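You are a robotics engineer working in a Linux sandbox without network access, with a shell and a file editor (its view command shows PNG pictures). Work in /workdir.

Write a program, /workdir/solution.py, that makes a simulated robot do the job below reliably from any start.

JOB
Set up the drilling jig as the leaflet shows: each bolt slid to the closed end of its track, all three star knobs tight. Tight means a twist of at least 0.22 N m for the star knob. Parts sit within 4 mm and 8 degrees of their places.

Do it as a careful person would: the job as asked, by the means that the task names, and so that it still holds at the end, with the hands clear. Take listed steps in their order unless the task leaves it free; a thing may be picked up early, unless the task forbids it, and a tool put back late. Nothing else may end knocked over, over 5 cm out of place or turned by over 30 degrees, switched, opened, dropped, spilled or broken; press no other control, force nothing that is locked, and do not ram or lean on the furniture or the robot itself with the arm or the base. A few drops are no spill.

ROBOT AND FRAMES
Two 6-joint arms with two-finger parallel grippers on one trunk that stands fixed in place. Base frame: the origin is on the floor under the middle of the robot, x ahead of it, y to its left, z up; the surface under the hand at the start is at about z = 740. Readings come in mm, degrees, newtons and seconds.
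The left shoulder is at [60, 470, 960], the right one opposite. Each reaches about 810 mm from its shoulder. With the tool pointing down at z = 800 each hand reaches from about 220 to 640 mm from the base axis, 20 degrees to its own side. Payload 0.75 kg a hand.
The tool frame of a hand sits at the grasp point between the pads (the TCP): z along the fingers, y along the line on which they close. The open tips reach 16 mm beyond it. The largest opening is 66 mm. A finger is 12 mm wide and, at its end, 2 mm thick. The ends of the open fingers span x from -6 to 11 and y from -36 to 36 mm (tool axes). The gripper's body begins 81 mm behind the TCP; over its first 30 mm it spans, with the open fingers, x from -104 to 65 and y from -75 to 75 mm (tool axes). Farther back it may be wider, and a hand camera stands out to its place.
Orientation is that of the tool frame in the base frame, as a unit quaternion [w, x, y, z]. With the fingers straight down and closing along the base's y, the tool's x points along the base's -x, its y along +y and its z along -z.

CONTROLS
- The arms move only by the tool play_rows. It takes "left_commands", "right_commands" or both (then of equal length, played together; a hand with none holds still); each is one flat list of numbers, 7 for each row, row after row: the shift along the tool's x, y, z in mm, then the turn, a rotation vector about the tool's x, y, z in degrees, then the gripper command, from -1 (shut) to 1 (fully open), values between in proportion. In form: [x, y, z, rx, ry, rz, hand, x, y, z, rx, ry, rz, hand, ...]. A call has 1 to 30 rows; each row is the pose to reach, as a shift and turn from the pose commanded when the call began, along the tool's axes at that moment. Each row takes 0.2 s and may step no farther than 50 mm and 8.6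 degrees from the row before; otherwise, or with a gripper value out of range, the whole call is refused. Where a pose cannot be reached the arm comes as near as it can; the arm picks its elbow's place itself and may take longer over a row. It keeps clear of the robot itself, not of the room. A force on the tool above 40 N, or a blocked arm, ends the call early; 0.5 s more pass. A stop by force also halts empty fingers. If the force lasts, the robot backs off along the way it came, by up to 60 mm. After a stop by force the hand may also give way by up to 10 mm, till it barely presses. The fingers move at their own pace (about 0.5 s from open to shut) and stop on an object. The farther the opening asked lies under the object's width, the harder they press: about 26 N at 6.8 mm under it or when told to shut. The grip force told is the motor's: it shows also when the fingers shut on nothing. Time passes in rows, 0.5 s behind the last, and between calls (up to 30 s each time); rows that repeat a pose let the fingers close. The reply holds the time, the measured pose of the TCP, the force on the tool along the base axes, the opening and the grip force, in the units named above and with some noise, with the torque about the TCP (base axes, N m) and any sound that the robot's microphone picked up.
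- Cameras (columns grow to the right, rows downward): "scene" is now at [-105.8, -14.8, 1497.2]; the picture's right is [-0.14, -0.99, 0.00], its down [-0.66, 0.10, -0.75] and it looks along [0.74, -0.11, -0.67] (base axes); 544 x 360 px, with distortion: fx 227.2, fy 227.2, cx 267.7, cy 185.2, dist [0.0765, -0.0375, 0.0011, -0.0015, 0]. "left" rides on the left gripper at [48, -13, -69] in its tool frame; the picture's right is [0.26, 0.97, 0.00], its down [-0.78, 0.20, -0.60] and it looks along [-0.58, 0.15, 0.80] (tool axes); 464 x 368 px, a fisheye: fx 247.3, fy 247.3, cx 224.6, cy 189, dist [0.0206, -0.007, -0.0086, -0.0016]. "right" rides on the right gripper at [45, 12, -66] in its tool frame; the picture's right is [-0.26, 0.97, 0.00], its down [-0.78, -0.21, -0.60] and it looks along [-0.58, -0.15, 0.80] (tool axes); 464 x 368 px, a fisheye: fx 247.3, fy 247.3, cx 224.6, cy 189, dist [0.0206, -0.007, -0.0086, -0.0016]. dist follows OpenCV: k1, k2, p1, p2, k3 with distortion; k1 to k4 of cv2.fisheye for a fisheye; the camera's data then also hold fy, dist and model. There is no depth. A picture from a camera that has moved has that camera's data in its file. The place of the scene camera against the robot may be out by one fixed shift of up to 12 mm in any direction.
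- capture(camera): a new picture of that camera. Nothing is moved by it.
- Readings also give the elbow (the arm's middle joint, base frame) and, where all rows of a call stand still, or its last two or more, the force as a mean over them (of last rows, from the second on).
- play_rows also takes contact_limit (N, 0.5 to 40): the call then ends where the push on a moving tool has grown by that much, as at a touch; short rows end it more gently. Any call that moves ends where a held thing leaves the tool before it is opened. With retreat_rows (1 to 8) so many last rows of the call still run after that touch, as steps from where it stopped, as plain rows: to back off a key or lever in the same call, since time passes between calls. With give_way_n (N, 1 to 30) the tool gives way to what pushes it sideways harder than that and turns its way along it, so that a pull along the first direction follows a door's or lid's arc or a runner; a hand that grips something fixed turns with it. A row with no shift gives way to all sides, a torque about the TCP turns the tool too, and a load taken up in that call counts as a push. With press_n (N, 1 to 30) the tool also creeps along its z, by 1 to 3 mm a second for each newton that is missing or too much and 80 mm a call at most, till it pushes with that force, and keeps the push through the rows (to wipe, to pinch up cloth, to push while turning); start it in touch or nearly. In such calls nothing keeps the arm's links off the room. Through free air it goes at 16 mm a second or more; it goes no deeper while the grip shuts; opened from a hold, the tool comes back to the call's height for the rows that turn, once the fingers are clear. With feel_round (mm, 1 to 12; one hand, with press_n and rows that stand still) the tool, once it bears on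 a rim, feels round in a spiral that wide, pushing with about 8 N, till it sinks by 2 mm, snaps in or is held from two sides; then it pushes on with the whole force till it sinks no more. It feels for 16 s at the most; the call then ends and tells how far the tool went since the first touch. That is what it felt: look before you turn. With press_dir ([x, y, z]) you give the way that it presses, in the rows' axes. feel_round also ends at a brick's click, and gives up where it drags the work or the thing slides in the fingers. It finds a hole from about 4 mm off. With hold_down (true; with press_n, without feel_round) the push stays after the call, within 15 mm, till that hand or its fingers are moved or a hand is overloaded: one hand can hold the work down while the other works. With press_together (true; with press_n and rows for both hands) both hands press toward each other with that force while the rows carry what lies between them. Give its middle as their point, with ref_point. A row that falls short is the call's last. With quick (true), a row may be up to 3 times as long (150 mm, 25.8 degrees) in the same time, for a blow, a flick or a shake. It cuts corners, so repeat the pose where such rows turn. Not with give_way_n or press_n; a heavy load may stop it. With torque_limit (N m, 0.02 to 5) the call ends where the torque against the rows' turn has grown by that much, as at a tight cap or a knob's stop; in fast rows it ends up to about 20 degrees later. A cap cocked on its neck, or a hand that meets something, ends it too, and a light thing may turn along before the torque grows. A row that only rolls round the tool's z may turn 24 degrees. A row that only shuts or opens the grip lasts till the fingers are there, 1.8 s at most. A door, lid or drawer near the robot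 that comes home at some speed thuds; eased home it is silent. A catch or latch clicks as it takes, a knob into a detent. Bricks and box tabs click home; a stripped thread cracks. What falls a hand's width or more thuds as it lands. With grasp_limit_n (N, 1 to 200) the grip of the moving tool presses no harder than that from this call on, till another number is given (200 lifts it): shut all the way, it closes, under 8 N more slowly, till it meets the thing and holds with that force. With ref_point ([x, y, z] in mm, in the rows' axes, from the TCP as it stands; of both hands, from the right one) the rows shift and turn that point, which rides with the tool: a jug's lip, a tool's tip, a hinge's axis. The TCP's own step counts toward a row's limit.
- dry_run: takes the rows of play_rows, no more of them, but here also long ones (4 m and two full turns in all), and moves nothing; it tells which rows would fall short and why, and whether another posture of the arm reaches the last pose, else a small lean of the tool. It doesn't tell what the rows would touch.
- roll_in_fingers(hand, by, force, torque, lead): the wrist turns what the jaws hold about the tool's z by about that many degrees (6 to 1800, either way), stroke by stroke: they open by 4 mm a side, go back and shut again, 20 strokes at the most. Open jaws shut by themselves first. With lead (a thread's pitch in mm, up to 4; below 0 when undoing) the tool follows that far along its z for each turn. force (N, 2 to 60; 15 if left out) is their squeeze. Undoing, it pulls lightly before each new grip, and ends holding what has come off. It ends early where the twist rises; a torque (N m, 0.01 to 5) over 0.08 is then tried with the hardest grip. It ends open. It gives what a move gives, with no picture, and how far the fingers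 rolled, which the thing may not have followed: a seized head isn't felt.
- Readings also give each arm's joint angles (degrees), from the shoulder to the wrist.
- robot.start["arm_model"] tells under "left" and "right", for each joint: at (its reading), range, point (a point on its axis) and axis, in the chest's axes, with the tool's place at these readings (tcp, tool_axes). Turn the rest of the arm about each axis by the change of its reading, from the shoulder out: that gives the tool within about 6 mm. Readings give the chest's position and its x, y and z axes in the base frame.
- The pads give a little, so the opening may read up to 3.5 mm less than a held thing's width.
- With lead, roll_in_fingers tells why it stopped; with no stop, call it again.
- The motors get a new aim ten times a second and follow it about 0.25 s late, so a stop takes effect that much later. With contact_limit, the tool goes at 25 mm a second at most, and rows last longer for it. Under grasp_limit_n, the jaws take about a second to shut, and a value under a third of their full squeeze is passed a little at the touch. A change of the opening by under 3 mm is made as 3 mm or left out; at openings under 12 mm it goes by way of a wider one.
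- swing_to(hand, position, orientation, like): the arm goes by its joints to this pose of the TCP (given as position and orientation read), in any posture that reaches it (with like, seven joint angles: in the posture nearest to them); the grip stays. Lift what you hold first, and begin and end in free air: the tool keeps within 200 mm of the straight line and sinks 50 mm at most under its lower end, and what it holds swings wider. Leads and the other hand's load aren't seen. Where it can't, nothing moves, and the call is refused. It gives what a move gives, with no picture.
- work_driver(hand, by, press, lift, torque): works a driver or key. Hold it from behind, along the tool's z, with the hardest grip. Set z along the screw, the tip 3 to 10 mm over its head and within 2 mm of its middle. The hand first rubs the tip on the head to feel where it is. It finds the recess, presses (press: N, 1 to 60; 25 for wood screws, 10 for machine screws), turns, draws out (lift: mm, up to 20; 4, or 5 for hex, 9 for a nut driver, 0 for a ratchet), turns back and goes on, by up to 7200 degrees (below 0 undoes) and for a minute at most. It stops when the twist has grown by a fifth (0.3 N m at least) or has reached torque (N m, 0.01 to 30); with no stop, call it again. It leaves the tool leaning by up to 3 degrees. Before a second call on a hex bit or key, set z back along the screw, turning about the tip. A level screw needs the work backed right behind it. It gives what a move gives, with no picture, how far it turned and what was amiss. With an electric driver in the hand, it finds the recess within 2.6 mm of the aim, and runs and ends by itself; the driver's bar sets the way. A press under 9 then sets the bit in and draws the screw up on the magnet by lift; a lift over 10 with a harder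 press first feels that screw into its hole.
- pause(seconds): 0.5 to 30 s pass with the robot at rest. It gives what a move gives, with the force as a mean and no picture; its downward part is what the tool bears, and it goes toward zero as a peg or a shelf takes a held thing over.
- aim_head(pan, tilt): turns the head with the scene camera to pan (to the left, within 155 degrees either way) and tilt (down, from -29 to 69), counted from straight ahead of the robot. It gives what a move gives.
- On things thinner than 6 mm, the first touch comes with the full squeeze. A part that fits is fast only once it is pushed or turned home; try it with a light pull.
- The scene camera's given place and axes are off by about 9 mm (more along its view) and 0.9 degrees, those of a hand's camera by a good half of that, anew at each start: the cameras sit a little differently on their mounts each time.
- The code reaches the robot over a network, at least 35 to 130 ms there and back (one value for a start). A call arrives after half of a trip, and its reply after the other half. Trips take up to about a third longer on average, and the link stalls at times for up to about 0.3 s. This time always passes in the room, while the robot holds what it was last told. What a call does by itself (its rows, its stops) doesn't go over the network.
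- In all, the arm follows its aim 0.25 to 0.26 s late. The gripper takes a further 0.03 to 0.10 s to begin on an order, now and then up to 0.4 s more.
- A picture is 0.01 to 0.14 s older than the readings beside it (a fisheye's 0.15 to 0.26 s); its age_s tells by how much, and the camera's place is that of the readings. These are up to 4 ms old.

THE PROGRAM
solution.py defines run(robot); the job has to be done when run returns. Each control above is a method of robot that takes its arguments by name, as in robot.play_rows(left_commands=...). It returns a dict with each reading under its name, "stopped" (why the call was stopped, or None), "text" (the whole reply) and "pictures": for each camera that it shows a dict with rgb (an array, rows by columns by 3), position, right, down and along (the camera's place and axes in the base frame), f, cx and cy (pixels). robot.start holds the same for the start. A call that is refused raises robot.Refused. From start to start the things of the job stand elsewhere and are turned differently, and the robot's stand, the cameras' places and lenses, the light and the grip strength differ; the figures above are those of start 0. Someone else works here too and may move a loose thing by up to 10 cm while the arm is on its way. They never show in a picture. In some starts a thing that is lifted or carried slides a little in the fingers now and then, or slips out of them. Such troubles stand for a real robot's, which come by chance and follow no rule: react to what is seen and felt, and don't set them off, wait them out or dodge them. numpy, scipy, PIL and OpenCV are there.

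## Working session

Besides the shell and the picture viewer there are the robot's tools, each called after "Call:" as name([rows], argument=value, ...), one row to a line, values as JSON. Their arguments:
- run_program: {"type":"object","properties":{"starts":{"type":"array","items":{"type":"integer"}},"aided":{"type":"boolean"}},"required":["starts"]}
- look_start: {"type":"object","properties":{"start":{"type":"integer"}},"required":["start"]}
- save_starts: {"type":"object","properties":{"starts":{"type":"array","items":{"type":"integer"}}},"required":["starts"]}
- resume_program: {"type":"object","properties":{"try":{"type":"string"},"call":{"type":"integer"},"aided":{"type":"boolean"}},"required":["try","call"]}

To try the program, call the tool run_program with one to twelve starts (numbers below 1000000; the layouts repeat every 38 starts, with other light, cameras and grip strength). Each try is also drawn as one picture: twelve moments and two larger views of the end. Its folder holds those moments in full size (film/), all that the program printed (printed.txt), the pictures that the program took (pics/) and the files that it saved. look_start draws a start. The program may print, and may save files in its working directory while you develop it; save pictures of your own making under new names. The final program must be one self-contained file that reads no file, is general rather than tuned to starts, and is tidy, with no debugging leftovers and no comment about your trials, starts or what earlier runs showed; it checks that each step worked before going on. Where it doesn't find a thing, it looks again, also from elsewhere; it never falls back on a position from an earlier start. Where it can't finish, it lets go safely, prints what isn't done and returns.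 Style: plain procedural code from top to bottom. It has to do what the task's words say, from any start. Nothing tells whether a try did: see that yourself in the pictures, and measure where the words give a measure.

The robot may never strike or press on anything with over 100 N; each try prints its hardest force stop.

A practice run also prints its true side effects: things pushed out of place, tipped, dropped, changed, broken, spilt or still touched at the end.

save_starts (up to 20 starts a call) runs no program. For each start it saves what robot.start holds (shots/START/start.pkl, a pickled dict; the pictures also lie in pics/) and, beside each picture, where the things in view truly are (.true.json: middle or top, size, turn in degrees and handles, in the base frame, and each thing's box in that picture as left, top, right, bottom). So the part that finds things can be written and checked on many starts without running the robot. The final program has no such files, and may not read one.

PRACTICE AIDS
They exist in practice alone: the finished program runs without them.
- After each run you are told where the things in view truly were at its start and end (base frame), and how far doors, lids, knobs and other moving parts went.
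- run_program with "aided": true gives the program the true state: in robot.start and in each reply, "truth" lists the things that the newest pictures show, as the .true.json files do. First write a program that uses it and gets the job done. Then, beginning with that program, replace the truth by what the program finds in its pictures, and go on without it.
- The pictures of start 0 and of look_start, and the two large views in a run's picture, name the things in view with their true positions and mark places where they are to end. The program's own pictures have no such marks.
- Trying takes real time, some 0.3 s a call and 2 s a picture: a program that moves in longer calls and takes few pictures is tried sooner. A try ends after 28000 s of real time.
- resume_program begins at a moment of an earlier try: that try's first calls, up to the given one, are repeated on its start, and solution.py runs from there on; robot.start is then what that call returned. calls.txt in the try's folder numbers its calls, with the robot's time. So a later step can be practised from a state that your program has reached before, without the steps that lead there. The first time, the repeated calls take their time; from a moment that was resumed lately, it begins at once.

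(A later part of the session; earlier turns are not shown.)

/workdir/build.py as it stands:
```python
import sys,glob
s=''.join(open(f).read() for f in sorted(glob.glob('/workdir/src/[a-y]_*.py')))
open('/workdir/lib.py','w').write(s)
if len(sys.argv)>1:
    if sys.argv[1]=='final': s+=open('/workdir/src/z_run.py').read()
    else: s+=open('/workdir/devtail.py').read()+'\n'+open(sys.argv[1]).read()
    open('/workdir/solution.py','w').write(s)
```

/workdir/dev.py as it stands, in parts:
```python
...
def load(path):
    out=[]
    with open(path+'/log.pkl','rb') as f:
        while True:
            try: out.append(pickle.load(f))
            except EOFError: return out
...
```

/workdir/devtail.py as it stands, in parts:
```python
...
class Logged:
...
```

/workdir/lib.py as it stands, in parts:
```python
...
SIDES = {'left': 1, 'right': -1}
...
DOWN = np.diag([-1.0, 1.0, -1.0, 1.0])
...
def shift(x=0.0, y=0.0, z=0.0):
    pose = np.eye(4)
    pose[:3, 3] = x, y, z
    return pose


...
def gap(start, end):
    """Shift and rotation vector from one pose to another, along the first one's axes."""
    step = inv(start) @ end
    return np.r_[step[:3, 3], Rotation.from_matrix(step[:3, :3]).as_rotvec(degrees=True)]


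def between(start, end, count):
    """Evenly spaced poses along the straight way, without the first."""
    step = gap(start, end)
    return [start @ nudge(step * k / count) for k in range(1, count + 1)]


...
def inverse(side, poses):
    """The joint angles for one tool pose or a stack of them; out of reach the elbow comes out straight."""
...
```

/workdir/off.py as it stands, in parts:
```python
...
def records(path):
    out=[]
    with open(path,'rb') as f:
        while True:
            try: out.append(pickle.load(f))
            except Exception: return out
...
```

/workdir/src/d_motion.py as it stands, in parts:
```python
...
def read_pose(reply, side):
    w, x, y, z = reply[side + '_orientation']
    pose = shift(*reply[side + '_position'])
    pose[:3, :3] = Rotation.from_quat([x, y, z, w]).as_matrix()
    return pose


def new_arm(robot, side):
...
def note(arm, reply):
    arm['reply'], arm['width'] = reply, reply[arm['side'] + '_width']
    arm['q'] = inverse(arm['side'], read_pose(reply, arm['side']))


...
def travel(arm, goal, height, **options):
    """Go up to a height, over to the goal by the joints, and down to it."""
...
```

```bash
cd /workdir && cat off.py; for s in 50 58 60 61; do echo == $s; cut -c1-180 runs/017_start$s/notes.txt | grep -v '^.*parts' | tail -n 22; done
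```

```text
from lib import *
import pickle,sys,time,glob,json
np.set_printoptions(precision=1,suppress=True,linewidth=200)
def records(path):
    out=[]
    with open(path,'rb') as f:
        while True:
            try: out.append(pickle.load(f))
            except Exception: return out
def views(run): return records('/workdir/runs/%s/views.pkl'%run)
def ready(v):
    w=dict(v); w.update(develop(v,v['eye']))
    if v.get('mount') is not None: mask_fingers(w,v['mount'],v['width'])
    return w
def save(n,im): cv2.imwrite(n,np.ascontiguousarray(im[...,::-1]))
def draw(v,mts=(),scale=1.,around=None,half=60,mask=False):
    im=v['rgb'].copy()
    if mask: im[v['free']<.5]=im[v['free']<.5]//2+np.uint8([0,0,100])
    im=cv2.resize(im,None,fx=scale,fy=scale,interpolation=cv2.INTER_CUBIC)
    for m,T in mts:
        at=showing(v,m,T)[0]
        for u in pixels(v,apply(T,at)) if len(at) else []:
            x,y=np.round((u+.5)*scale-.5).astype(int)
            if 0<=x<im.shape[1]-1 and 0<=y<im.shape[0]-1: im[y:y+1+(scale>2),x:x+1+(scale>2)]=(0,255,0) if scale>1.2 else (255,0,255)
    if around is not None:
        u=(pixels(v,np.array([around],float))[0]*scale).astype(int); h=int(half*scale)
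        im=cv2.getRectSubPix(im,(2*h,2*h),(float(u[0]),float(u[1])))
    im=np.ascontiguousarray(im[::-1,::-1] if v['model']=='fisheye' else im)
    cv2.putText(im,str(v.get('n','')),(2,12),0,.45,(0,255,0))
    return im
def tile(ims,cols):
    h=max(i.shape[0] for i in ims); w=max(i.shape[1] for i in ims)
    W=np.zeros((h*((len(ims)+cols-1)//cols),w*cols,3),np.uint8)
    for k,i in enumerate(ims): W[k//cols*h:k//cols*h+i.shape[0],k%cols*w:k%cols*w+i.shape[1]]=i
    return W
def rectify(v,o,eu,ev,ur,vr,res,step=0):
    U,V=np.meshgrid(np.arange(ur[0],ur[1],res),np.arange(vr[1],vr[0],-res))
    uv=pixels(v,np.array(o)+U[...,None]*np.array(eu)+V[...,None]*np.array(ev)).astype(np.float32)
    im=cv2.remap(v['rgb'],uv,None,cv2.INTER_CUBIC); g=im.copy()
    if step:
        for u in np.arange(np.ceil(ur[0]/step)*step,ur[1],step):
            x=int(round((u-ur[0])/res)); cv2.line(g,(x,0),(x,im.shape[0]),(0,0,255),1); cv2.putText(im,'%g'%u,(x+2,10),0,.35,(0,255,0))
        for w in np.arange(np.ceil(vr[0]/step)*step,vr[1],step):
            y=int(round((vr[1]-w)/res)); cv2.line(g,(0,y),(im.shape[1],y),(0,0,255),1); cv2.putText(im,'%g'%w,(0,y-2),0,.35,(0,255,0))
    return cv2.addWeighted(g,.25,im,.75,0)
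def truth(s):
    seen={}
    for c in ('scene','left','right'):
        for t in json.load(open(f'/workdir/shots/{s%38}/pics/000_{c}.true.json'))['things']: seen[(t['name'],tuple(t['centre']))]=t
    return list(seen.values())
== 50
[58 145s]  base [-0.9 -3.3  0.4 -0.1 -0.1 -0.2] m 0.74
[73 171s]  base [-2.6  3.8 -1.5 -0.1 -0.4 -0.5] m 0.81
[73 171s]  dragged to [385.   30.2 740. ] -8.73
[73 171s] place cost 3.52 staying 2.0
[73 171s] checkpoint base cpu 17
[73 171s] take insert right cost 0.0 grip 3 lean 0.77 to None
[76 180s]  loose insert True [ 490.1 -439.5  751.7] moved [ 1.9 -0.9 -3.5 -0.6 -0.1 -0.2] m 0.84 tilt 0.16
[82 189s]  took False w 65.9
[82 189s] take insert right cost 0.0 grip 3 lean 0.16 to None
[84 193s]  loose insert False [ 490.1 -439.5  751.7] moved [-0.  0.  0. -0. -0.  0.] m 0.84 tilt 0.16
[84 193s] Traceback (most recent call last):
  File "solution.py", line 1547, in run
    arm=fetch(cell,steps[0]); checkpoint(cell,'insert')
  File "solution.py", line 1359, in fetch
    if take(cell, move):
       ~~~~^^^^^^^^^^^^
  File "solution.py", line 1517, in outer
    r = inner(*a, **k)
  File "solution.py", line 1292, in take
    raise Trouble(f"a {part['kind']} is not where it was")
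<run_path>.Trouble: a insert is not where it was

== 58
[5 8s]   <aim_head> None 
[53 114s] checkpoint stock cpu 14
[53 114s] place cost 4.43 staying 201.55
[53 114s] drag [527.8  38.1 740. ] 4.26 -> [379.   18.1 740. ] 4.26
[56 124s]  base [ 0.1  1.4  0.4  0.2 -0.3 -0.1] m 0.82
[65 140s]  base [-5.2 -0.9 -1.8  0.1 -0.8 -0.4] m 0.85
[65 140s]  dragged to [385.4  24.7 740. ] 4.74
[65 140s] place cost 2.83 staying 2.06
[65 140s] checkpoint base cpu 18
[65 140s] take insert right cost 0.0 grip 3 lean 1.13 to None
[68 150s]  loose insert True [ 446.  -367.5  744.7] moved [ 1.5  1.7 -0.8 -0.8  0.1 -0. ] m 0.45 tilt 0.28
[73 157s]  took True w 48.7
[73 157s] checkpoint insert cpu 18
[76 167s]  load insert w 48.7 moved [ 0.5  0.1 -1.  -0.1 -0.2  0.1] m 0.86
[76 167s]  base [ 1.8  0.1 -0.3 -0.3 -0.7 -0.1] m 0.91
[81 171s] above [-0.2  0.  14.4 -0.   0.2  0. ]
[82 174s] down [-1.1  0.1 -1.1 -0.1 -0.4  0.2]
[85 176s]  base [ 0.4  0.   0.3 -0.2 -0.6  0. ] m 0.92
[85 176s] insert at [-0.3 -1.2 -1.5 -6.2  1.  -0. ] 0.72
[85 176s] {'name': 'backing insert', 'centre': [409.0, -9.0, 760.0], 'size': [50.0, 50.0, 11.0], 'yaw': 95.0, 'tilt': 1, 'foot_top_z': [754.0, 765.0]} {'name': 'jig base', 'centre'
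[85 176s] checkpoint 1 cpu 18
== 60
[65 143s]  base [ 1.2 -4.6 -0.2 -0.1  0.6  0. ] m 0.88
[65 143s]  dragged to [376.4  98.4 740. ] -167.41
[65 143s] place cost 2.06 staying 42.39
[65 143s] drag [376.4  98.4 740. ] -167.41 -> [358.   98.4 740. ] -167.41
[67 150s]  base [ 0.1  2.3  0.7  0.4  0.4 -0.2] m 0.82
[77 166s]  base [ 0.1 -0.5 -0.  -0.   0.6  0.4] m 0.89
[77 166s]  dragged to [364.1 103.9 740. ] -165.39
[77 166s] place cost 1.96 staying 2.59
[77 166s] checkpoint base cpu 21
[77 166s] take insert right cost 2.05 grip 0 lean 29.85 to None
[80 178s]  loose insert True [ 350.9 -261.8  752.9] moved [ 1.7  0.2 -0.9  0.  -2.7  0. ] m 0.85 tilt 0.37
[84 184s]  took True w 49.0
[84 184s] checkpoint insert cpu 21
[86 189s]  load insert w 49.0 moved [ 1.   0.3  0.4  0.3  0.1 -0.4] m 0.76
[86 189s]  base [1.9 0.2 0.3 0.1 0.3 0.1] m 0.74
[93 195s] above [ 0.5  1.2 19.1  0.5 -0.3 -0.1]
[94 197s] down [ 4.   4.5  9.7  0.9 -1.  -0.2]
[95 200s] wiggled 1.5 [ 0.6  1.2  0.4  0.2 -0.  -0.4]
[98 203s]  base [ 0.8  0.8  0.4  0.1  0.3 -0.1] m 0.8
[98 203s] insert at [-0.3 -0.2  0.1  0.6 -0.2 -0.2] 0.43
[98 203s] {'name': 'backing insert', 'centre': [331.0, 141.0, 760.0], 'size': [50.0, 50.0, 11.0], 'yaw': -164.0, 'tilt': 0, 'foot_top_z': [755.0, 766.0]} {'name': 'jig base', 'cent
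[98 203s] checkpoint 1 cpu 21
== 61
[56 124s]  base [-0.1 -1.9 -0.6 -0.6 -0.2  0.1] m 0.72
[71 148s]  base [ 3.4 -1.7 -1.  -0.7  0.2  0.9] m 0.78
[71 148s]  dragged to [410.1  27.7 740. ] 156.67
[71 148s] place cost 6.54 staying 42.68
[71 148s] drag [410.1  27.7 740. ] 156.67 -> [406.    7.7 740. ] 156.67
[73 152s]  base [ 0.   1.1  0.  -0.3  0.3 -0.1] m 0.86
[82 164s]  base [-0.7 -0.  -1.  -0.6  0.3 -0.5] m 0.7
[82 164s]  dragged to [413.9  16.4 740. ] 156.64
[82 164s] place cost 6.44 staying 5.24
[82 164s] checkpoint base cpu 18
[82 164s] take insert right cost 0.63 grip 1 lean 16.18 to None
[85 176s]  loose insert True [ 412.8 -406.6  753.4] moved [ 0.9 -0.4 -2.3  0.   3.6 -0.2] m 0.82 tilt 0.27
[90 182s]  took True w 49.1
[90 182s] checkpoint insert cpu 18
[93 190s]  load insert w 49.1 moved [-0.7  0.2  0.6  0.3  0.1 -0.6] m 0.76
[93 190s]  base [-0.2  1.5 -0.6 -0.   1.1 -0.2] m 0.76
[100 196s] above [-0.1  2.3 13.5  0.5  0.3  0.3]
[101 198s] down [-1.2  0.2  1.9  0.1  0.5 -0.1]
[104 201s]  base [ 0.2  0.  -0.5 -0.2  1.1 -0.1] m 0.83
[104 201s] insert at [-0.2 -0.4 -0.2  0.9  1.6 -0.5] 0.47
[104 201s] {'name': 'backing insert', 'centre': [419.0, 65.0, 759.0], 'size': [50.0, 50.0, 11.0], 'yaw': -112.0, 'tilt': 1, 'foot_top_z': [754.0, 765.0]} {'name': 'jig base', 'cent
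[104 201s] checkpoint 1 cpu 19
```

View /workdir/start0/pics/000_scene.png

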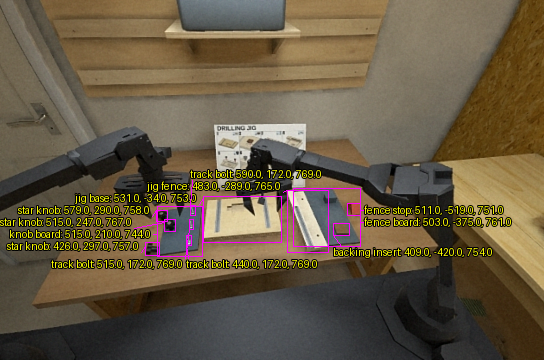

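```bash
cd /workdir && ls runs/017_start41 runs/017_start41/film runs/*.png 2>/dev/null | head -50; ls tmp | head -80; cat runs/017_start41/printed.txt | head -40; cat shots/0/pics/000_scene.true.json | head -c 3000
```

```text
runs/017_start41:
calls.txt
ck_1.pkl
ck_base.pkl
ck_insert.pkl
ck_stock.pkl
film
film.png
fits.pkl
log.pkl
notes.txt
pics
printed.txt
solution.py
views.pkl

runs/017_start41/film:
00_0s.png
01_8s.png
02_31s.png
03_49s.png
04_66s.png
05_88s.png
06_100s.png
07_124s.png
08_138s.png
09_157s.png
10_188s.png
11_201s.png
a.png
b.png
baseT.pkl
bolt.pkl
bolt.png
c.png
cal.pkl
cell38.pkl
cell41.pkl
cell50.pkl
cell52.pkl
cell58.pkl
cell60.pkl
cell61.pkl
cell62.pkl
cell64.pkl
cell69.pkl
cell70.pkl
cell73.pkl
f0.png
f1.png
insert.pkl
insert.png
knob.pkl
knob.png
o1
o2
stop.pkl
stop.png
{"time_s": 0.0, "things": [{"name": "jig base", "centre": [531.0, -34.0, 753.0], "size": [300.0, 200.0, 26.0], "yaw": 87.0, "tilt": 0, "foot_top_z": [740.0, 766.0], "box": [203, 196, 281, 242]}, {"name": "backing insert", "centre": [409.0, -420.0, 754.0], "size": [50.0, 50.0, 11.0], "yaw": -8.0, "tilt": 0, "foot_top_z": [749.0, 760.0], "box": [333, 223, 349, 235]}, {"name": "jig fence", "centre": [483.0, -289.0, 765.0], "size": [300.0, 81.0, 32.0], "yaw": -178.0, "tilt": 0, "foot_top_z": [749.0, 781.0], "box": [287, 190, 328, 252]}, {"name": "fence stop", "centre": [511.0, -519.0, 751.0], "size": [36.0, 45.0, 48.0], "yaw": -95.0, "tilt": 44, "foot_top_z": [718.0, 784.0], "box": [347, 203, 360, 215]}, {"name": "track bolt", "centre": [440.0, 172.0, 769.0], "size": [12.0, 22.0, 40.0], "yaw": -90.0, "tilt": 0, "foot_top_z": [749.0, 789.0], "box": [186, 235, 191, 245]}, {"name": "track bolt", "centre": [515.0, 172.0, 769.0], "size": [12.0, 22.0, 40.0], "yaw": -90.0, "tilt": 0, "foot_top_z":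 [749.0, 789.0], "box": [189, 219, 193, 229]}, {"name": "track bolt", "centre": [590.0, 172.0, 769.0], "size": [12.0, 22.0, 40.0], "yaw": -90.0, "tilt": 0, "foot_top_z": [749.0, 789.0], "box": [190, 205, 195, 215]}, {"name": "star knob", "centre": [426.0, 297.0, 757.0], "size": [39.0, 37.0, 37.0], "yaw": -13.0, "tilt": 69, "foot_top_z": [726.0, 788.0], "box": [145, 242, 159, 255]}, {"name": "star knob", "centre": [515.0, 247.0, 767.0], "size": [39.0, 37.0, 37.0], "yaw": 90.0, "tilt": 0, "foot_top_z": [749.0, 786.0], "box": [164, 219, 175, 231]}, {"name": "star knob", "centre": [579.0, 290.0, 758.0], "size": [39.0, 37.0, 37.0], "yaw": -119.0, "tilt": 0, "foot_top_z": [740.0, 777.0], "box": [156, 210, 167, 221]}, {"name": "knob board", "centre": [515.0, 210.0, 744.0], "size": [140.0, 220.0, 9.0], "yaw": -90.0, "tilt": 0, "foot_top_z": [740.0, 749.0], "box": [157, 206, 202, 256]}, {"name": "fence board", "centre": [503.0, -375.0, 761.0], "size": [200.0, 310.0, 43.0], "yaw": -92.0, "tilt": 0, "foot_top_z": [740.0, 783.0], "box": [293, 188, 360, 246]}]}
```

```bash
cd /workdir && cat > t19.py <<'E'
from off import *
run,a,b=sys.argv[1],int(sys.argv[2]),int(sys.argv[3])
L=records(f'runs/{run}/log.pkl')
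np.set_printoptions(precision=2)
cmd={}
import pickle
st=pickle.load(open('shots/0/start.pkl','rb'))
last=None
for n,name,k,r in L:
    if name=='play_rows':
        side='left' if 'left_commands' in k else 'right'
        rows=np.reshape(k[side+'_commands'],(-1,7))
        P=read_pose(r,side); q=inverse(side,P)
        if a<=n<=b:
            R=P[:3,:3]
            print(n,side[0],len(rows),'cmd d',R@rows[-1,:3],'got',P[:3,3]-last[side][:3,3],'q',q,'dq',q-inverse(side,last[side]), 't',r['clock'])
    elif a<=n<=b: print(n,name)
    if 'left_position' in r: last={s:read_pose(r,s) for s in SIDES}
E
python t19.py 017_start60 85 96; python t19.py 017_start61 92 102;  python t19.py 017_start52 89 103
```

```text
85 r 20 cmd d [216.   335.58  -9.94] got [-16.  394.8   8.4] q [ 59.    65.02  35.68  25.14  60.14 -53.26] dq [ 38.37  36.06 -74.5   -7.17  -0.06  86.3 ] t 188.9
86 capture
87 r 2 cmd d [ -3.49   2.3  -14.54] got [  1.7   1.6 -13.7] q [ 58.99  65.42  37.89  26.05  56.39 -55.36] dq [-0.01  0.39  2.21  0.91 -3.74 -2.11] t 189.9
88 r 1 cmd d [-3.83  3.52 12.81] got [-7.5  1.  -4.3] q [ 59.49  65.38  38.81  26.65  56.01 -55.56] dq [ 0.5  -0.03  0.92  0.6  -0.39 -0.2 ] t 191.0
89 r 1 cmd d [8.92 0.01 9.33] got [0.6 2.8 9.4] q [ 59.46  65.32  37.26  26.72  57.24 -55.52] dq [-0.03 -0.06 -1.55  0.07  1.24  0.04] t 191.7
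90 r 1 cmd d [ 0.94 -5.93 -9.75] got [ 3.1 -2.1 -5. ] q [ 59.34  65.31  38.11  26.14  56.22 -55.45] dq [-0.12 -0.01  0.85 -0.58 -1.02  0.07] t 192.5
91 r 1 cmd d [-1.51 -0.51 -0.54] got [-1.3 -1.4 -2.9] q [ 59.33  65.33  38.57  26.37  56.2  -55.49] dq [-0.01  0.02  0.46  0.22 -0.02 -0.04] t 193.2
92 r 1 cmd d [-6.9   3.59  1.94] got [-0.4 -0.6 -1.8] q [ 59.3   65.32  38.97  26.59  55.96 -55.58] dq [-0.03 -0.01  0.39  0.22 -0.25 -0.09] t 194.0
93 r 1 cmd d [1.15 4.1  9.44] got [0.1 2.1 8.9] q [ 59.38  64.48  39.09  26.59  55.95 -55.62] dq [ 0.09 -0.84  0.12 -0.   -0.   -0.03] t 194.8
94 r 10 cmd d [ -1.    -4.04 -37.21] got [ 2.4  3.7 -9.5] q [ 59.44  66.23  37.58  26.62  54.92 -55.88] dq [ 0.06  1.75 -1.51  0.03 -1.04 -0.27] t 197.3
95 r 10 cmd d [-0.51 -0.85  7.77] got [-2.2 -3.7 -9.2] q [ 59.41  66.67  38.24  26.75  54.99 -55.73] dq [-0.03  0.44  0.65  0.13  0.07  0.16] t 199.9
96 r 1 cmd d [0. 0. 0.] got [-0.8 -0.5 -1.6] q [ 59.49  66.62  38.6   26.64  54.77 -55.62] dq [ 0.08 -0.05  0.36 -0.11 -0.22  0.11] t 200.8
92 r 2 cmd d [0. 0. 0.] got [-0.1  0.  -0.3] q [ 56.08  57.57  47.91   2.2   53.38 -15.35] dq [ 0.01  0.01  0.04 -0.   -0.05  0.01] t 190.0
93 capture
94 r 2 cmd d [ -1.29   3.21 -16.06] got [  1.2   4.3 -15.2] q [ 56.41  59.18  48.01   1.42  50.49 -14.77] dq [ 0.33  1.61  0.1  -0.77 -2.89  0.58] t 191.1
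95 r 1 cmd d [-0.73  1.87 13.52] got [-3.  -2.6 -5.4] q [ 56.55  58.94  49.45   1.25  49.74 -15.08] dq [ 0.14 -0.24  1.44 -0.18 -0.75 -0.31] t 191.8
96 r 1 cmd d [1.83 4.57 9.53] got [0.  1.8 6.8] q [ 56.62  58.62  48.77   1.32  50.59 -15.19] dq [ 0.07 -0.32 -0.68  0.08  0.85 -0.12] t 192.6
97 r 1 cmd d [  2.19 -11.02 -22.21] got [-0.3 -2.4 -6. ] q [ 56.45  58.57  50.07   1.65  49.36 -15.13] dq [-0.17 -0.05  1.3   0.33 -1.23  0.06] t 193.3
98 r 1 cmd d [-4.47  7.32  5.8 ] got [1.7 2.7 8.2] q [ 56.41  58.72  48.14   1.79  51.12 -15.28] dq [-0.03  0.14 -1.92  0.13  1.76 -0.15] t 194.0
99 r 1 cmd d [ 0.63  1.45 11.08] got [-0.6  0.8 -4.1] q [ 56.61  58.68  49.18   1.33  49.49 -15.12] dq [ 0.2  -0.03  1.04 -0.46 -1.63  0.16] t 195.0
100 r 1 cmd d [ 6.16 -5.6  -0.21] got [ 0.9 -2.1 -0.8] q [ 56.48  58.47  49.75   1.19  49.23 -15.45] dq [-0.14 -0.22  0.57 -0.14 -0.26 -0.33] t 195.8
101 r 8 cmd d [ -8.96   3.51 -30.69] got [ -1.3   1.6 -11.6] q [ 56.59  59.66  49.73   1.49  47.91 -15.17] dq [ 0.11  1.19 -0.02  0.3  -1.32  0.28] t 198.0
102 r 1 cmd d [0. 0. 0.] got [0.2 1.2 0.2] q [ 56.61  59.64  49.85   1.58  47.41 -15.1 ] dq [ 0.03 -0.02  0.12  0.09 -0.5   0.07] t 198.9
89 capture
90 r 2 cmd d [ -1.99  -3.53 -19.71] got [ -4.3   1.  -18. ] q [ 60.91  63.36  42.08 -31.75  69.3  -99.36] dq [-0.28  0.56  1.62  2.03 -2.52 -0.73] t 209.1
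91 r 1 cmd d [-5.41  2.   -1.46] got [-1.4 -3.2 -4.3] q [ 60.87  63.75  42.04 -31.56  69.98 -99.45] dq [-0.04  0.39 -0.04  0.19  0.68 -0.09] t 209.9
92 r 1 cmd d [ 3.03  6.01 21.14] got [0.5 2.2 4.1] q [ 61.05  62.98  43.03 -32.27  68.94 -99.15] dq [ 0.18 -0.78  0.99 -0.71 -1.04  0.3 ] t 210.8
93 r 9 cmd d [  0.01  -0.62 -28.57] got [ 1.4  3.7 -6.2] q [ 61.11  64.42  41.4  -32.36  68.66 -98.56] dq [ 0.06  1.44 -1.63 -0.09 -0.27  0.59] t 213.2
94 r 10 cmd d [ 0.52  1.   10.64] got [-0.1  2.2 -0.1] q [ 61.24  64.29  41.78 -32.66  67.84 -98.25] dq [ 0.13 -0.13  0.39 -0.31 -0.82  0.31] t 215.8
95 r 10 cmd d [-0.  0.  0.] got [0.3 0.4 0. ] q [ 61.25  65.05  40.22 -32.46  69.   -98.37] dq [ 0.02  0.76 -1.56  0.2   1.16 -0.12] t 218.5
96 r 2 cmd d [ 0.98  2.17 20.47] got [-1.6 -1.1  8.2] q [ 61.24  63.58  41.44 -32.03  69.18 -99.01] dq [-0.02 -1.47  1.22  0.43  0.18 -0.64] t 219.5
97 r 1 cmd d [  4.3  -10.76  -4.82] got [ 1.6 -6.7 -3.5] q [ 60.8   63.6   41.99 -31.92  69.72 -99.25] dq [-0.43  0.02  0.54  0.11  0.54 -0.24] t 220.3
98 r 1 cmd d [-5.38  3.97  0.42] got [-0.7 -2.1 -0.8] q [ 60.76  63.53  42.24 -31.84  70.06 -99.24] dq [-0.04 -0.07  0.26  0.08  0.34  0.01] t 221.4
99 r 1 cmd d [0.47 6.68 3.85] got [0.7 3.8 1.9] q [ 60.84  63.6   41.76 -31.79  69.59 -99.4 ] dq [ 0.08  0.07 -0.49  0.05 -0.47 -0.16] t 222.3
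100 r 1 cmd d [-2.63 -1.63 -2.89] got [-2.7  0.3 -0.7] q [ 61.05  63.22  42.62 -31.78  69.21 -99.32] dq [ 0.21 -0.38  0.86  0.01 -0.37  0.08] t 223.3
101 r 1 cmd d [  4.07  -8.2  -12.83] got [ 1.  -0.1  3.3] q [ 61.05  63.34  41.82 -31.93  70.05 -99.32] dq [ 0.    0.12 -0.8  -0.15  0.84 -0.  ] t 224.3
102 r 1 cmd d [-0.45 -1.66 -5.15] got [-0.3  0.5 -3.1] q [ 61.06  63.61  41.84 -31.84  69.69 -99.29] dq [ 0.    0.27  0.02  0.09 -0.36  0.03] t 225.1
103 r 8 cmd d [  1.11  -1.13 -16.85] got [  0.5   1.4 -13. ] q [ 61.18  64.76  42.27 -32.67  67.83 -98.05] dq [ 0.12  1.15  0.44 -0.83 -1.87  1.24] t 227.3
```

```bash
cd /workdir && cat > x3.py <<'E'
def run(robot):
    robot=Logged(robot)
    arm=new_arm(robot,'left')
    out=[]
    def play(tag,pose,n=1,rest=0,**o):
        poses=between(arm['command'],pose,n)+[pose]*rest
        rows=[[*gap(arm['command'],p),1] for p in poses]
        r=robot.play_rows(left_commands=[float(v) for v in np.ravel(rows)],**o)
        arm['command']=pose; note(arm,r)
        out.append((tag,pose,read_pose(r,'left'),r['left_joint angles'],r['clock'],r['stopped']))
    P=shift(420,150,900)@DOWN
    travel(arm,P,900)
    def stair(tag,d,count,**k):
        P0=arm['command']
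        for i in range(count): play(tag,shift(*np.array(d)*(i+1))@P0,**k)
    play('go',shift(z=-20)@arm['command'],3)
    stair('z1',[0,0,-1],30)
    stair('z.1',[0,0,-.1],20)
    stair('z0',[0,0,0],8)
    stair('z1 n5',[0,0,-1],20,n=5)
    stair('z1 rest',[0,0,-1],20,rest=3)
    play('go',shift(z=100)@arm['command'],6)
    play('go',shift(z=-30)@arm['command'],3)
    stair('z1 cl',[0,0,-1],20,contact_limit=40)
    stair('z4',[0,0,-4],12)
    pickle.dump(out,open('out.pkl','wb'))
E
python build.py x3.py
```

```text
(no output)
```

Call:
run_program(starts=[0,1], aided=true)

```text
start 0: the program ran to its end; ended at 142 s after 134 calls; force stops 0; side effects: none; picture: runs/018_start0/film.png
truly, at the start (base frame, mm): jig base middle [531.0, -34.0, 753.0], turned 87.0 degrees; backing insert middle [409.0, -420.0, 754.0], turned -8.0 degrees; jig fence middle [483.0, -289.0, 765.0], turned -178.0 degrees; fence stop middle [511.0, -519.0, 751.0], turned -95.0 degrees; track bolt middle [440.0, 172.0, 769.0], turned -90.0 degrees; track bolt middle [515.0, 172.0, 769.0], turned -90.0 degrees; track bolt middle [590.0, 172.0, 769.0], turned -90.0 degrees; star knob middle [426.0, 297.0, 757.0], turned -13.0 degrees; star knob middle [515.0, 247.0, 767.0], turned 90.0 degrees; star knob middle [579.0, 290.0, 758.0], turned -119.0 degrees; knob board middle [515.0, 210.0, 744.0], turned -90.0 degrees; fence board middle [503.0, -375.0, 761.0], turned -92.0 degrees
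truly, at the end (base frame, mm): jig base middle [531.0, -34.0, 753.0], turned 87.0 degrees; backing insert middle [409.0, -420.0, 754.0], turned -8.0 degrees; jig fence middle [483.0, -289.0, 765.0], turned -178.0 degrees; fence stop middle [511.0, -519.0, 751.0], turned -95.0 degrees; track bolt middle [440.0, 172.0, 769.0], turned -90.0 degrees; track bolt middle [515.0, 172.0, 769.0], turned -90.0 degrees; track bolt middle [590.0, 172.0, 769.0], turned -90.0 degrees; star knob middle [426.0, 297.0, 757.0], turned -13.0 degrees; star knob middle [515.0, 247.0, 767.0], turned 90.0 degrees; star knob middle [579.0, 290.0, 758.0], turned -119.0 degrees; knob board middle [515.0, 210.0, 744.0], turned -90.0 degrees; fence board middle [503.0, -375.0, 761.0], turned -92.0 degrees

start 1: the program ran to its end; ended at 143 s after 134 calls; force stops 0; side effects: none; picture: runs/018_start1/film.png
truly, at the start (base frame, mm): jig base middle [555.0, 80.0, 753.0], turned -90.0 degrees; backing insert middle [445.0, -380.0, 745.0], turned 4.0 degrees; jig fence middle [500.0, -169.0, 765.0], turned 180.0 degrees; fence stop middle [516.0, -296.0, 760.0], turned 159.0 degrees; track bolt middle [411.0, 339.0, 769.0], turned -32.0 degrees; track bolt middle [456.0, 385.0, 769.0], turned 44.0 degrees; track bolt middle [590.0, 322.0, 769.0], turned -90.0 degrees; star knob middle [442.0, 292.0, 767.0], turned 83.0 degrees; star knob middle [515.0, 398.0, 767.0], turned 90.0 degrees; star knob middle [574.0, 396.0, 767.0], turned 67.0 degrees; knob board middle [515.0, 360.0, 744.0], turned -90.0 degrees
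truly, at the end (base frame, mm): jig base middle [555.0, 80.0, 753.0], turned -90.0 degrees; backing insert middle [445.0, -380.0, 745.0], turned 4.0 degrees; jig fence middle [500.0, -169.0, 765.0], turned 180.0 degrees; fence stop middle [516.0, -296.0, 760.0], turned 159.0 degrees; track bolt middle [411.0, 339.0, 769.0], turned -32.0 degrees; track bolt middle [456.0, 385.0, 769.0], turned 44.0 degrees; track bolt middle [590.0, 322.0, 769.0], turned -90.0 degrees; star knob middle [442.0, 292.0, 767.0], turned 83.0 degrees; star knob middle [515.0, 398.0, 767.0], turned 90.0 degrees; star knob middle [574.0, 396.0, 767.0], turned 67.0 degrees; knob board middle [515.0, 360.0, 744.0], turned -90.0 degrees; fence board middle [500.0, -220.0, 761.0], turned -90.0 degrees; leaflet middle [817.0, 155.0, 873.0], turned -87.0 degrees
```

```bash
cd /workdir && cat > t20.py <<'E'
from off import *
np.set_printoptions(precision=2)
out=pickle.load(open(f'runs/{sys.argv[1]}/out.pkl','rb'))
for tag,C,P,J,t,st in out:
    qc,q=inverse('left',C),inverse('left',P)
    print('%-8s'%tag,'z %.1f'%C[2,3],P[:3,3]-C[:3,3],q-qc,'%.1f'%t)
E
python t20.py 018_start0 | head -112
```

```text
go       z 872.3 [-0.17 -3.79  5.07] [-0.26 -0.32 -0.5  -0.23  0.24 -0.11] 3.9
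z1       z 871.3 [-0.47 -3.49  5.47] [-0.26 -0.43 -0.39 -0.24  0.24 -0.1 ] 4.7
z1       z 870.3 [-0.17 -3.59  4.17] [-0.28 -0.23 -0.47 -0.14  0.19 -0.16] 5.5
z1       z 869.3 [-0.17 -3.49  4.97] [-0.27 -0.3  -0.5  -0.14  0.3  -0.15] 6.4
z1       z 868.3 [-0.07 -3.59  5.47] [-0.27 -0.32 -0.58 -0.14  0.4  -0.15] 7.2
z1       z 867.3 [ 0.33 -3.49  5.47] [-0.23 -0.28 -0.65 -0.14  0.43 -0.11] 8.0
z1       z 866.3 [-0.37 -2.89  4.47] [-0.23 -0.37 -0.28 -0.14  0.15 -0.11] 8.8
z1       z 865.3 [ 0.03 -3.19  5.17] [-0.19 -0.39 -0.4  -0.24  0.21 -0.03] 9.7
z1       z 864.3 [ 0.03 -3.19  5.97] [-0.19 -0.45 -0.46 -0.24  0.33 -0.03] 10.5
z1       z 863.3 [ 0.23 -3.29  5.97] [-0.22 -0.47 -0.43 -0.15  0.23 -0.09] 11.3
z1       z 862.3 [ 0.23 -3.29  5.97] [-0.22 -0.47 -0.42 -0.15  0.23 -0.09] 12.2
z1       z 861.3 [ 0.23 -3.39  5.97] [-0.23 -0.46 -0.44 -0.15  0.24 -0.1 ] 13.0
z1       z 860.3 [ 0.33 -3.59  5.67] [-0.24 -0.4  -0.48 -0.15  0.22 -0.1 ] 13.8
z1       z 859.3 [ 0.53 -3.39  5.67] [-0.2  -0.4  -0.48 -0.15  0.22 -0.07] 14.7
z1       z 858.3 [ 0.33 -3.39  5.47] [-0.22 -0.42 -0.42 -0.16  0.17 -0.09] 15.5
z1       z 857.3 [ 0.33 -3.09  5.67] [-0.19 -0.47 -0.36 -0.16  0.17 -0.06] 16.3
z1       z 856.3 [ 0.33 -3.09  5.27] [-0.19 -0.44 -0.33 -0.16  0.11 -0.06] 17.1
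z1       z 855.3 [ 0.43 -3.19  4.57] [-0.23 -0.31 -0.41 -0.06  0.13 -0.13] 17.9
z1       z 854.3 [ 0.43 -3.09  4.67] [-0.19 -0.28 -0.49 -0.14  0.27 -0.06] 18.7
z1       z 853.3 [ 0.63 -3.39  5.17] [-0.19 -0.36 -0.45 -0.16  0.15 -0.06] 19.6
z1       z 852.3 [ 0.43 -2.99  5.37] [-0.17 -0.46 -0.33 -0.16  0.12 -0.04] 20.4
z1       z 851.3 [ 0.53 -3.29  4.87] [-0.19 -0.37 -0.38 -0.16  0.08 -0.06] 21.2
z1       z 850.3 [ 0.53 -3.19  5.37] [-0.18 -0.42 -0.39 -0.16  0.14 -0.05] 22.0
z1       z 849.3 [ 0.43 -2.89  5.07] [-0.17 -0.45 -0.28 -0.16  0.06 -0.03] 22.8
z1       z 848.3 [ 0.13 -2.79  4.87] [-0.18 -0.49 -0.17 -0.16 -0.01 -0.04] 23.6
z1       z 847.3 [ 0.03 -2.69  5.67] [-0.18 -0.58 -0.17 -0.16  0.09 -0.04] 24.5
z1       z 846.3 [-0.27 -2.29  5.07] [-0.17 -0.62  0.02 -0.16 -0.07 -0.03] 25.3
z1       z 845.3 [-0.17 -2.39  4.37] [-0.17 -0.44 -0.15 -0.15  0.08 -0.04] 26.1
z1       z 844.3 [ 0.03 -2.49  4.87] [-0.16 -0.54 -0.07 -0.16 -0.05 -0.02] 27.0
z1       z 843.3 [-0.27 -2.19  4.47] [-0.17 -0.38 -0.27 -0.14  0.31 -0.04] 27.8
z1       z 842.3 [ 0.53 -2.49  5.17] [-0.12 -0.51 -0.2  -0.16  0.04  0.02] 28.6
z.1      z 842.2 [ 0.43 -2.39  5.07] [-0.12 -0.52 -0.15 -0.16  0.    0.02] 29.4
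z.1      z 842.1 [ 0.33 -2.29  4.97] [-0.12 -0.44 -0.28 -0.15  0.21  0.01] 30.2
z.1      z 842.0 [ 0.23 -2.39  4.67] [-0.14 -0.41 -0.26 -0.15  0.17 -0.01] 31.1
z.1      z 841.9 [ 0.13 -2.29  4.67] [-0.14 -0.44 -0.21 -0.15  0.15 -0.01] 31.9
z.1      z 841.8 [ 0.13 -2.19  4.57] [-0.13 -0.44 -0.18 -0.15  0.12  0.  ] 32.7
z.1      z 841.7 [ 0.03 -2.09  4.57] [-0.13 -0.47 -0.14 -0.15  0.1   0.  ] 33.5
z.1      z 841.6 [ 0.03 -2.09  4.57] [-0.13 -0.47 -0.14 -0.15  0.1   0.  ] 34.4
z.1      z 841.5 [-0.07 -1.69  4.57] [-0.07 -0.48 -0.13 -0.23  0.18  0.1 ] 35.2
z.1      z 841.4 [ 0.03 -1.79  4.57] [-0.1  -0.5  -0.08 -0.15  0.07  0.03] 36.0
z.1      z 841.3 [ 0.03 -1.69  4.47] [-0.09 -0.51 -0.05 -0.15  0.05  0.04] 36.9
z.1      z 841.2 [-0.07 -1.69  4.47] [-0.1  -0.52 -0.02 -0.15  0.04  0.03] 37.7
z.1      z 841.1 [-0.07 -1.59  4.47] [-0.06 -0.48 -0.1  -0.23  0.16 -0.  ] 38.5
z.1      z 841.0 [ 0.03 -1.79  3.97] [-0.11 -0.35 -0.22 -0.14  0.23 -0.09] 39.3
z.1      z 840.9 [ 0.03 -1.79  3.97] [-0.11 -0.35 -0.22 -0.14  0.23 -0.09] 40.1
z.1      z 840.8 [ 0.03 -1.79  3.97] [-0.11 -0.35 -0.22 -0.14  0.23 -0.09] 41.0
z.1      z 840.7 [-0.07 -1.69  3.97] [-0.11 -0.38 -0.17 -0.14  0.21 -0.09] 41.8
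z.1      z 840.6 [-0.07 -1.69  3.97] [-0.11 -0.38 -0.17 -0.14  0.21 -0.09] 42.6
z.1      z 840.5 [-0.07 -1.69  3.97] [-0.11 -0.38 -0.17 -0.14  0.21 -0.09] 43.5
z.1      z 840.4 [ 0.23 -2.09  3.97] [-0.08 -0.44 -0.07 -0.24 -0.08 -0.01] 44.3
z.1      z 840.3 [ 0.23 -2.09  3.87] [-0.11 -0.38 -0.14 -0.15  0.02 -0.09] 45.1
z0       z 840.3 [ 0.13 -1.99  3.77] [-0.11 -0.4  -0.09 -0.15 -0.01 -0.09] 45.9
z0       z 840.3 [ 0.13 -1.89  3.67] [-0.1  -0.4  -0.07 -0.15 -0.04 -0.08] 46.7
z0       z 840.3 [ 0.23 -1.99  3.27] [-0.11 -0.34 -0.09 -0.15 -0.07 -0.08] 47.6
z0       z 840.3 [ 0.23 -1.89  3.17] [-0.1  -0.34 -0.06 -0.15 -0.1  -0.07] 48.4
z0       z 840.3 [ 0.13 -1.89  3.07] [-0.1  -0.35 -0.03 -0.15 -0.12 -0.08] 49.2
z0       z 840.3 [ 0.13 -1.79  2.97] [-0.06 -0.3  -0.1  -0.23 -0.02 -0.  ] 50.0
z0       z 840.3 [ 0.13 -1.79  2.87] [-0.06 -0.29 -0.1  -0.23 -0.03 -0.  ] 50.9
z0       z 840.3 [ 0.13 -1.69  2.77] [-0.05 -0.29 -0.07 -0.23 -0.06  0.  ] 51.7
z1 n5    z 839.3 [ 0.03 -1.49  3.87] [-0.08 -0.38 -0.15 -0.14  0.18 -0.06] 53.3
z1 n5    z 838.3 [-0.07 -1.39  4.67] [-0.08 -0.48 -0.14 -0.14  0.28 -0.06] 54.9
z1 n5    z 837.3 [ 0.23 -1.99  3.77] [-0.11 -0.29 -0.29 -0.14  0.23 -0.09] 56.6
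z1 n5    z 836.3 [ 0.63 -2.29  4.47] [-0.1  -0.37 -0.3  -0.15  0.16 -0.08] 58.2
z1 n5    z 835.3 [ 0.83 -2.39  4.17] [-0.06 -0.35 -0.27 -0.24  0.04  0.01] 59.8
z1 n5    z 834.3 [ 0.93 -2.39  4.67] [-0.08 -0.44 -0.22 -0.16 -0.01 -0.05] 61.4
z1 n5    z 833.3 [ 0.73 -2.09  4.87] [-0.07 -0.52 -0.12 -0.16 -0.03 -0.04] 63.1
z1 n5    z 832.3 [ 0.63 -1.79  4.67] [-0.06 -0.45 -0.19 -0.15  0.14 -0.03] 64.8
z1 n5    z 831.3 [ 0.53 -1.89  4.77] [-0.07 -0.56 -0.02 -0.16 -0.09 -0.04] 66.4
z1 n5    z 830.3 [ 0.43 -1.79  4.67] [-0.07 -0.48 -0.14 -0.15  0.12 -0.05] 68.0
z1 n5    z 829.3 [ 0.83 -1.99  4.87] [-0.02 -0.47 -0.2  -0.25  0.09  0.05] 69.7
z1 n5    z 828.3 [ 0.53 -1.59  3.77] [-0.01 -0.36 -0.17 -0.23  0.11  0.05] 71.3
z1 n5    z 827.3 [ 0.83 -1.89  4.37] [-0.01 -0.44 -0.15 -0.25  0.01  0.06] 72.9
z1 n5    z 826.3 [ 0.53 -1.69  5.07] [-0.05 -0.52 -0.15 -0.15  0.17 -0.03] 74.5
z1 n5    z 825.3 [ 0.73 -2.09  4.97] [-0.04 -0.49 -0.19 -0.25  0.1   0.03] 76.1
z1 n5    z 824.3 [ 0.53 -1.69  4.27] [-0.02 -0.4  -0.2  -0.24  0.18  0.04] 77.8
z1 n5    z 823.3 [ 1.03 -2.39  4.67] [-0.04 -0.39 -0.3  -0.25  0.12  0.03] 79.4
z1 n5    z 822.3 [ 0.33 -1.69  4.17] [-0.03 -0.52  0.03 -0.25 -0.1   0.04] 81.0
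z1 n5    z 821.3 [ 0.03 -1.29  3.97] [-0.03 -0.48  0.02 -0.24  0.05  0.04] 82.6
z1 n5    z 820.3 [ 0.03 -1.29  4.67] [-0.03 -0.55 -0.01 -0.24  0.14  0.04] 84.3
z1 rest  z 819.3 [ 0.13 -1.59  4.67] [-0.05 -0.51 -0.09 -0.24  0.18  0.03] 85.7
z1 rest  z 818.3 [ 0.23 -1.49  4.57] [-0.03 -0.5  -0.08 -0.24  0.17  0.04] 87.1
z1 rest  z 817.3 [ 0.43 -1.39  4.47] [-0.   -0.48 -0.1  -0.24  0.16  0.07] 88.5
z1 rest  z 816.3 [ 0.83 -1.79  4.97] [-0.   -0.53 -0.12 -0.25  0.07  0.07] 90.0
z1 rest  z 815.3 [ 0.83 -1.99  5.37] [-0.02 -0.55 -0.18 -0.25  0.14  0.06] 91.4
z1 rest  z 814.3 [ 0.53 -1.59  4.17] [-0.01 -0.51  0.03 -0.25 -0.1   0.07] 92.8
z1 rest  z 813.3 [ 0.53 -1.59  3.97] [-0.01 -0.4  -0.14 -0.24  0.12  0.06] 94.2
z1 rest  z 812.3 [ 0.43 -1.59  4.27] [-0.02 -0.44 -0.12 -0.24  0.15  0.05] 95.7
z1 rest  z 811.3 [ 0.53 -1.69  4.87] [-0.02 -0.48 -0.19 -0.24  0.25  0.05] 97.1
z1 rest  z 810.3 [ 0.63 -1.69  4.37] [-0.05 -0.47 -0.1  -0.15  0.06 -0.01] 98.5
z1 rest  z 809.3 [ 0.43 -1.69  5.07] [-0.03 -0.52 -0.16 -0.24  0.26  0.05] 99.9
z1 rest  z 808.3 [ 0.83 -1.89  5.07] [-0.01 -0.54 -0.12 -0.25  0.08  0.07] 101.3
z1 rest  z 807.3 [ 0.73 -1.79  5.57] [-0.01 -0.62 -0.09 -0.25  0.13  0.07] 102.8
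z1 rest  z 806.3 [ 0.73 -1.79  6.27] [-0.01 -0.69 -0.11 -0.25  0.22  0.07] 104.2
z1 rest  z 805.3 [ 0.63 -1.69  5.57] [-0.01 -0.64 -0.04 -0.25  0.1   0.07] 105.6
z1 rest  z 804.3 [ 0.43 -1.59  6.37] [-0.05 -0.72 -0.07 -0.15  0.29 -0.02] 107.0
z1 rest  z 803.3 [ 0.33 -1.89  5.07] [-0.05 -0.61  0.01 -0.25  0.02  0.04] 108.5
z1 rest  z 802.3 [ 0.53 -2.09  5.67] [-0.05 -0.63 -0.09 -0.25  0.14  0.03] 109.9
z1 rest  z 801.3 [ 0.73 -1.69  5.17] [-0.   -0.6  -0.03 -0.25  0.05  0.09] 111.3
z1 rest  z 800.3 [ 0.93 -2.09  4.57] [-0.02 -0.47 -0.14 -0.26  0.03  0.07] 112.7
go       z 900.3 [ -3.27   1.71 -11.33] [ 0.    0.98  0.65 -0.27 -0.26  0.16] 114.6
go       z 870.3 [ 0.63 -1.79  6.37] [-0.05 -0.61 -0.27 -0.15  0.21  0.07] 115.8
z1 cl    z 869.3 [ 0.63 -1.89  5.47] [-0.06 -0.53 -0.21 -0.15  0.08  0.07] 116.6
z1 cl    z 868.3 [ 0.23 -1.69  5.67] [-0.04 -0.57 -0.18 -0.23  0.17  0.12] 117.4
z1 cl    z 867.3 [ 0.43 -1.69  5.17] [-0.03 -0.51 -0.19 -0.23  0.12  0.13] 118.3
z1 cl    z 866.3 [ 0.73 -1.99  5.87] [-0.06 -0.54 -0.28 -0.15  0.15  0.07] 119.1
z1 cl    z 865.3 [ 0.63 -2.09  5.87] [-0.05 -0.49 -0.37 -0.23  0.28  0.11] 119.9
z1 cl    z 864.3 [ 0.83 -1.99  5.27] [-0.02 -0.53 -0.17 -0.25 -0.04  0.15] 120.8
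z1 cl    z 863.3 [ 0.73 -1.69  5.27] [-0.   -0.48 -0.25 -0.24  0.16  0.16] 121.6
z1 cl    z 862.3 [ 0.93 -1.99  5.27] [-0.01 -0.42 -0.36 -0.24  0.2   0.15] 122.4
z1 cl    z 861.3 [ 1.13 -2.19  5.27] [-0.01 -0.48 -0.27 -0.25  0.    0.16] 123.3
z1 cl    z 860.3 [ 0.23 -1.69  5.27] [-0.04 -0.56 -0.12 -0.24  0.1   0.12] 124.1
z1 cl    z 859.3 [ 0.43 -1.89  5.97] [-0.08 -0.62 -0.16 -0.15  0.12  0.05] 124.9
```

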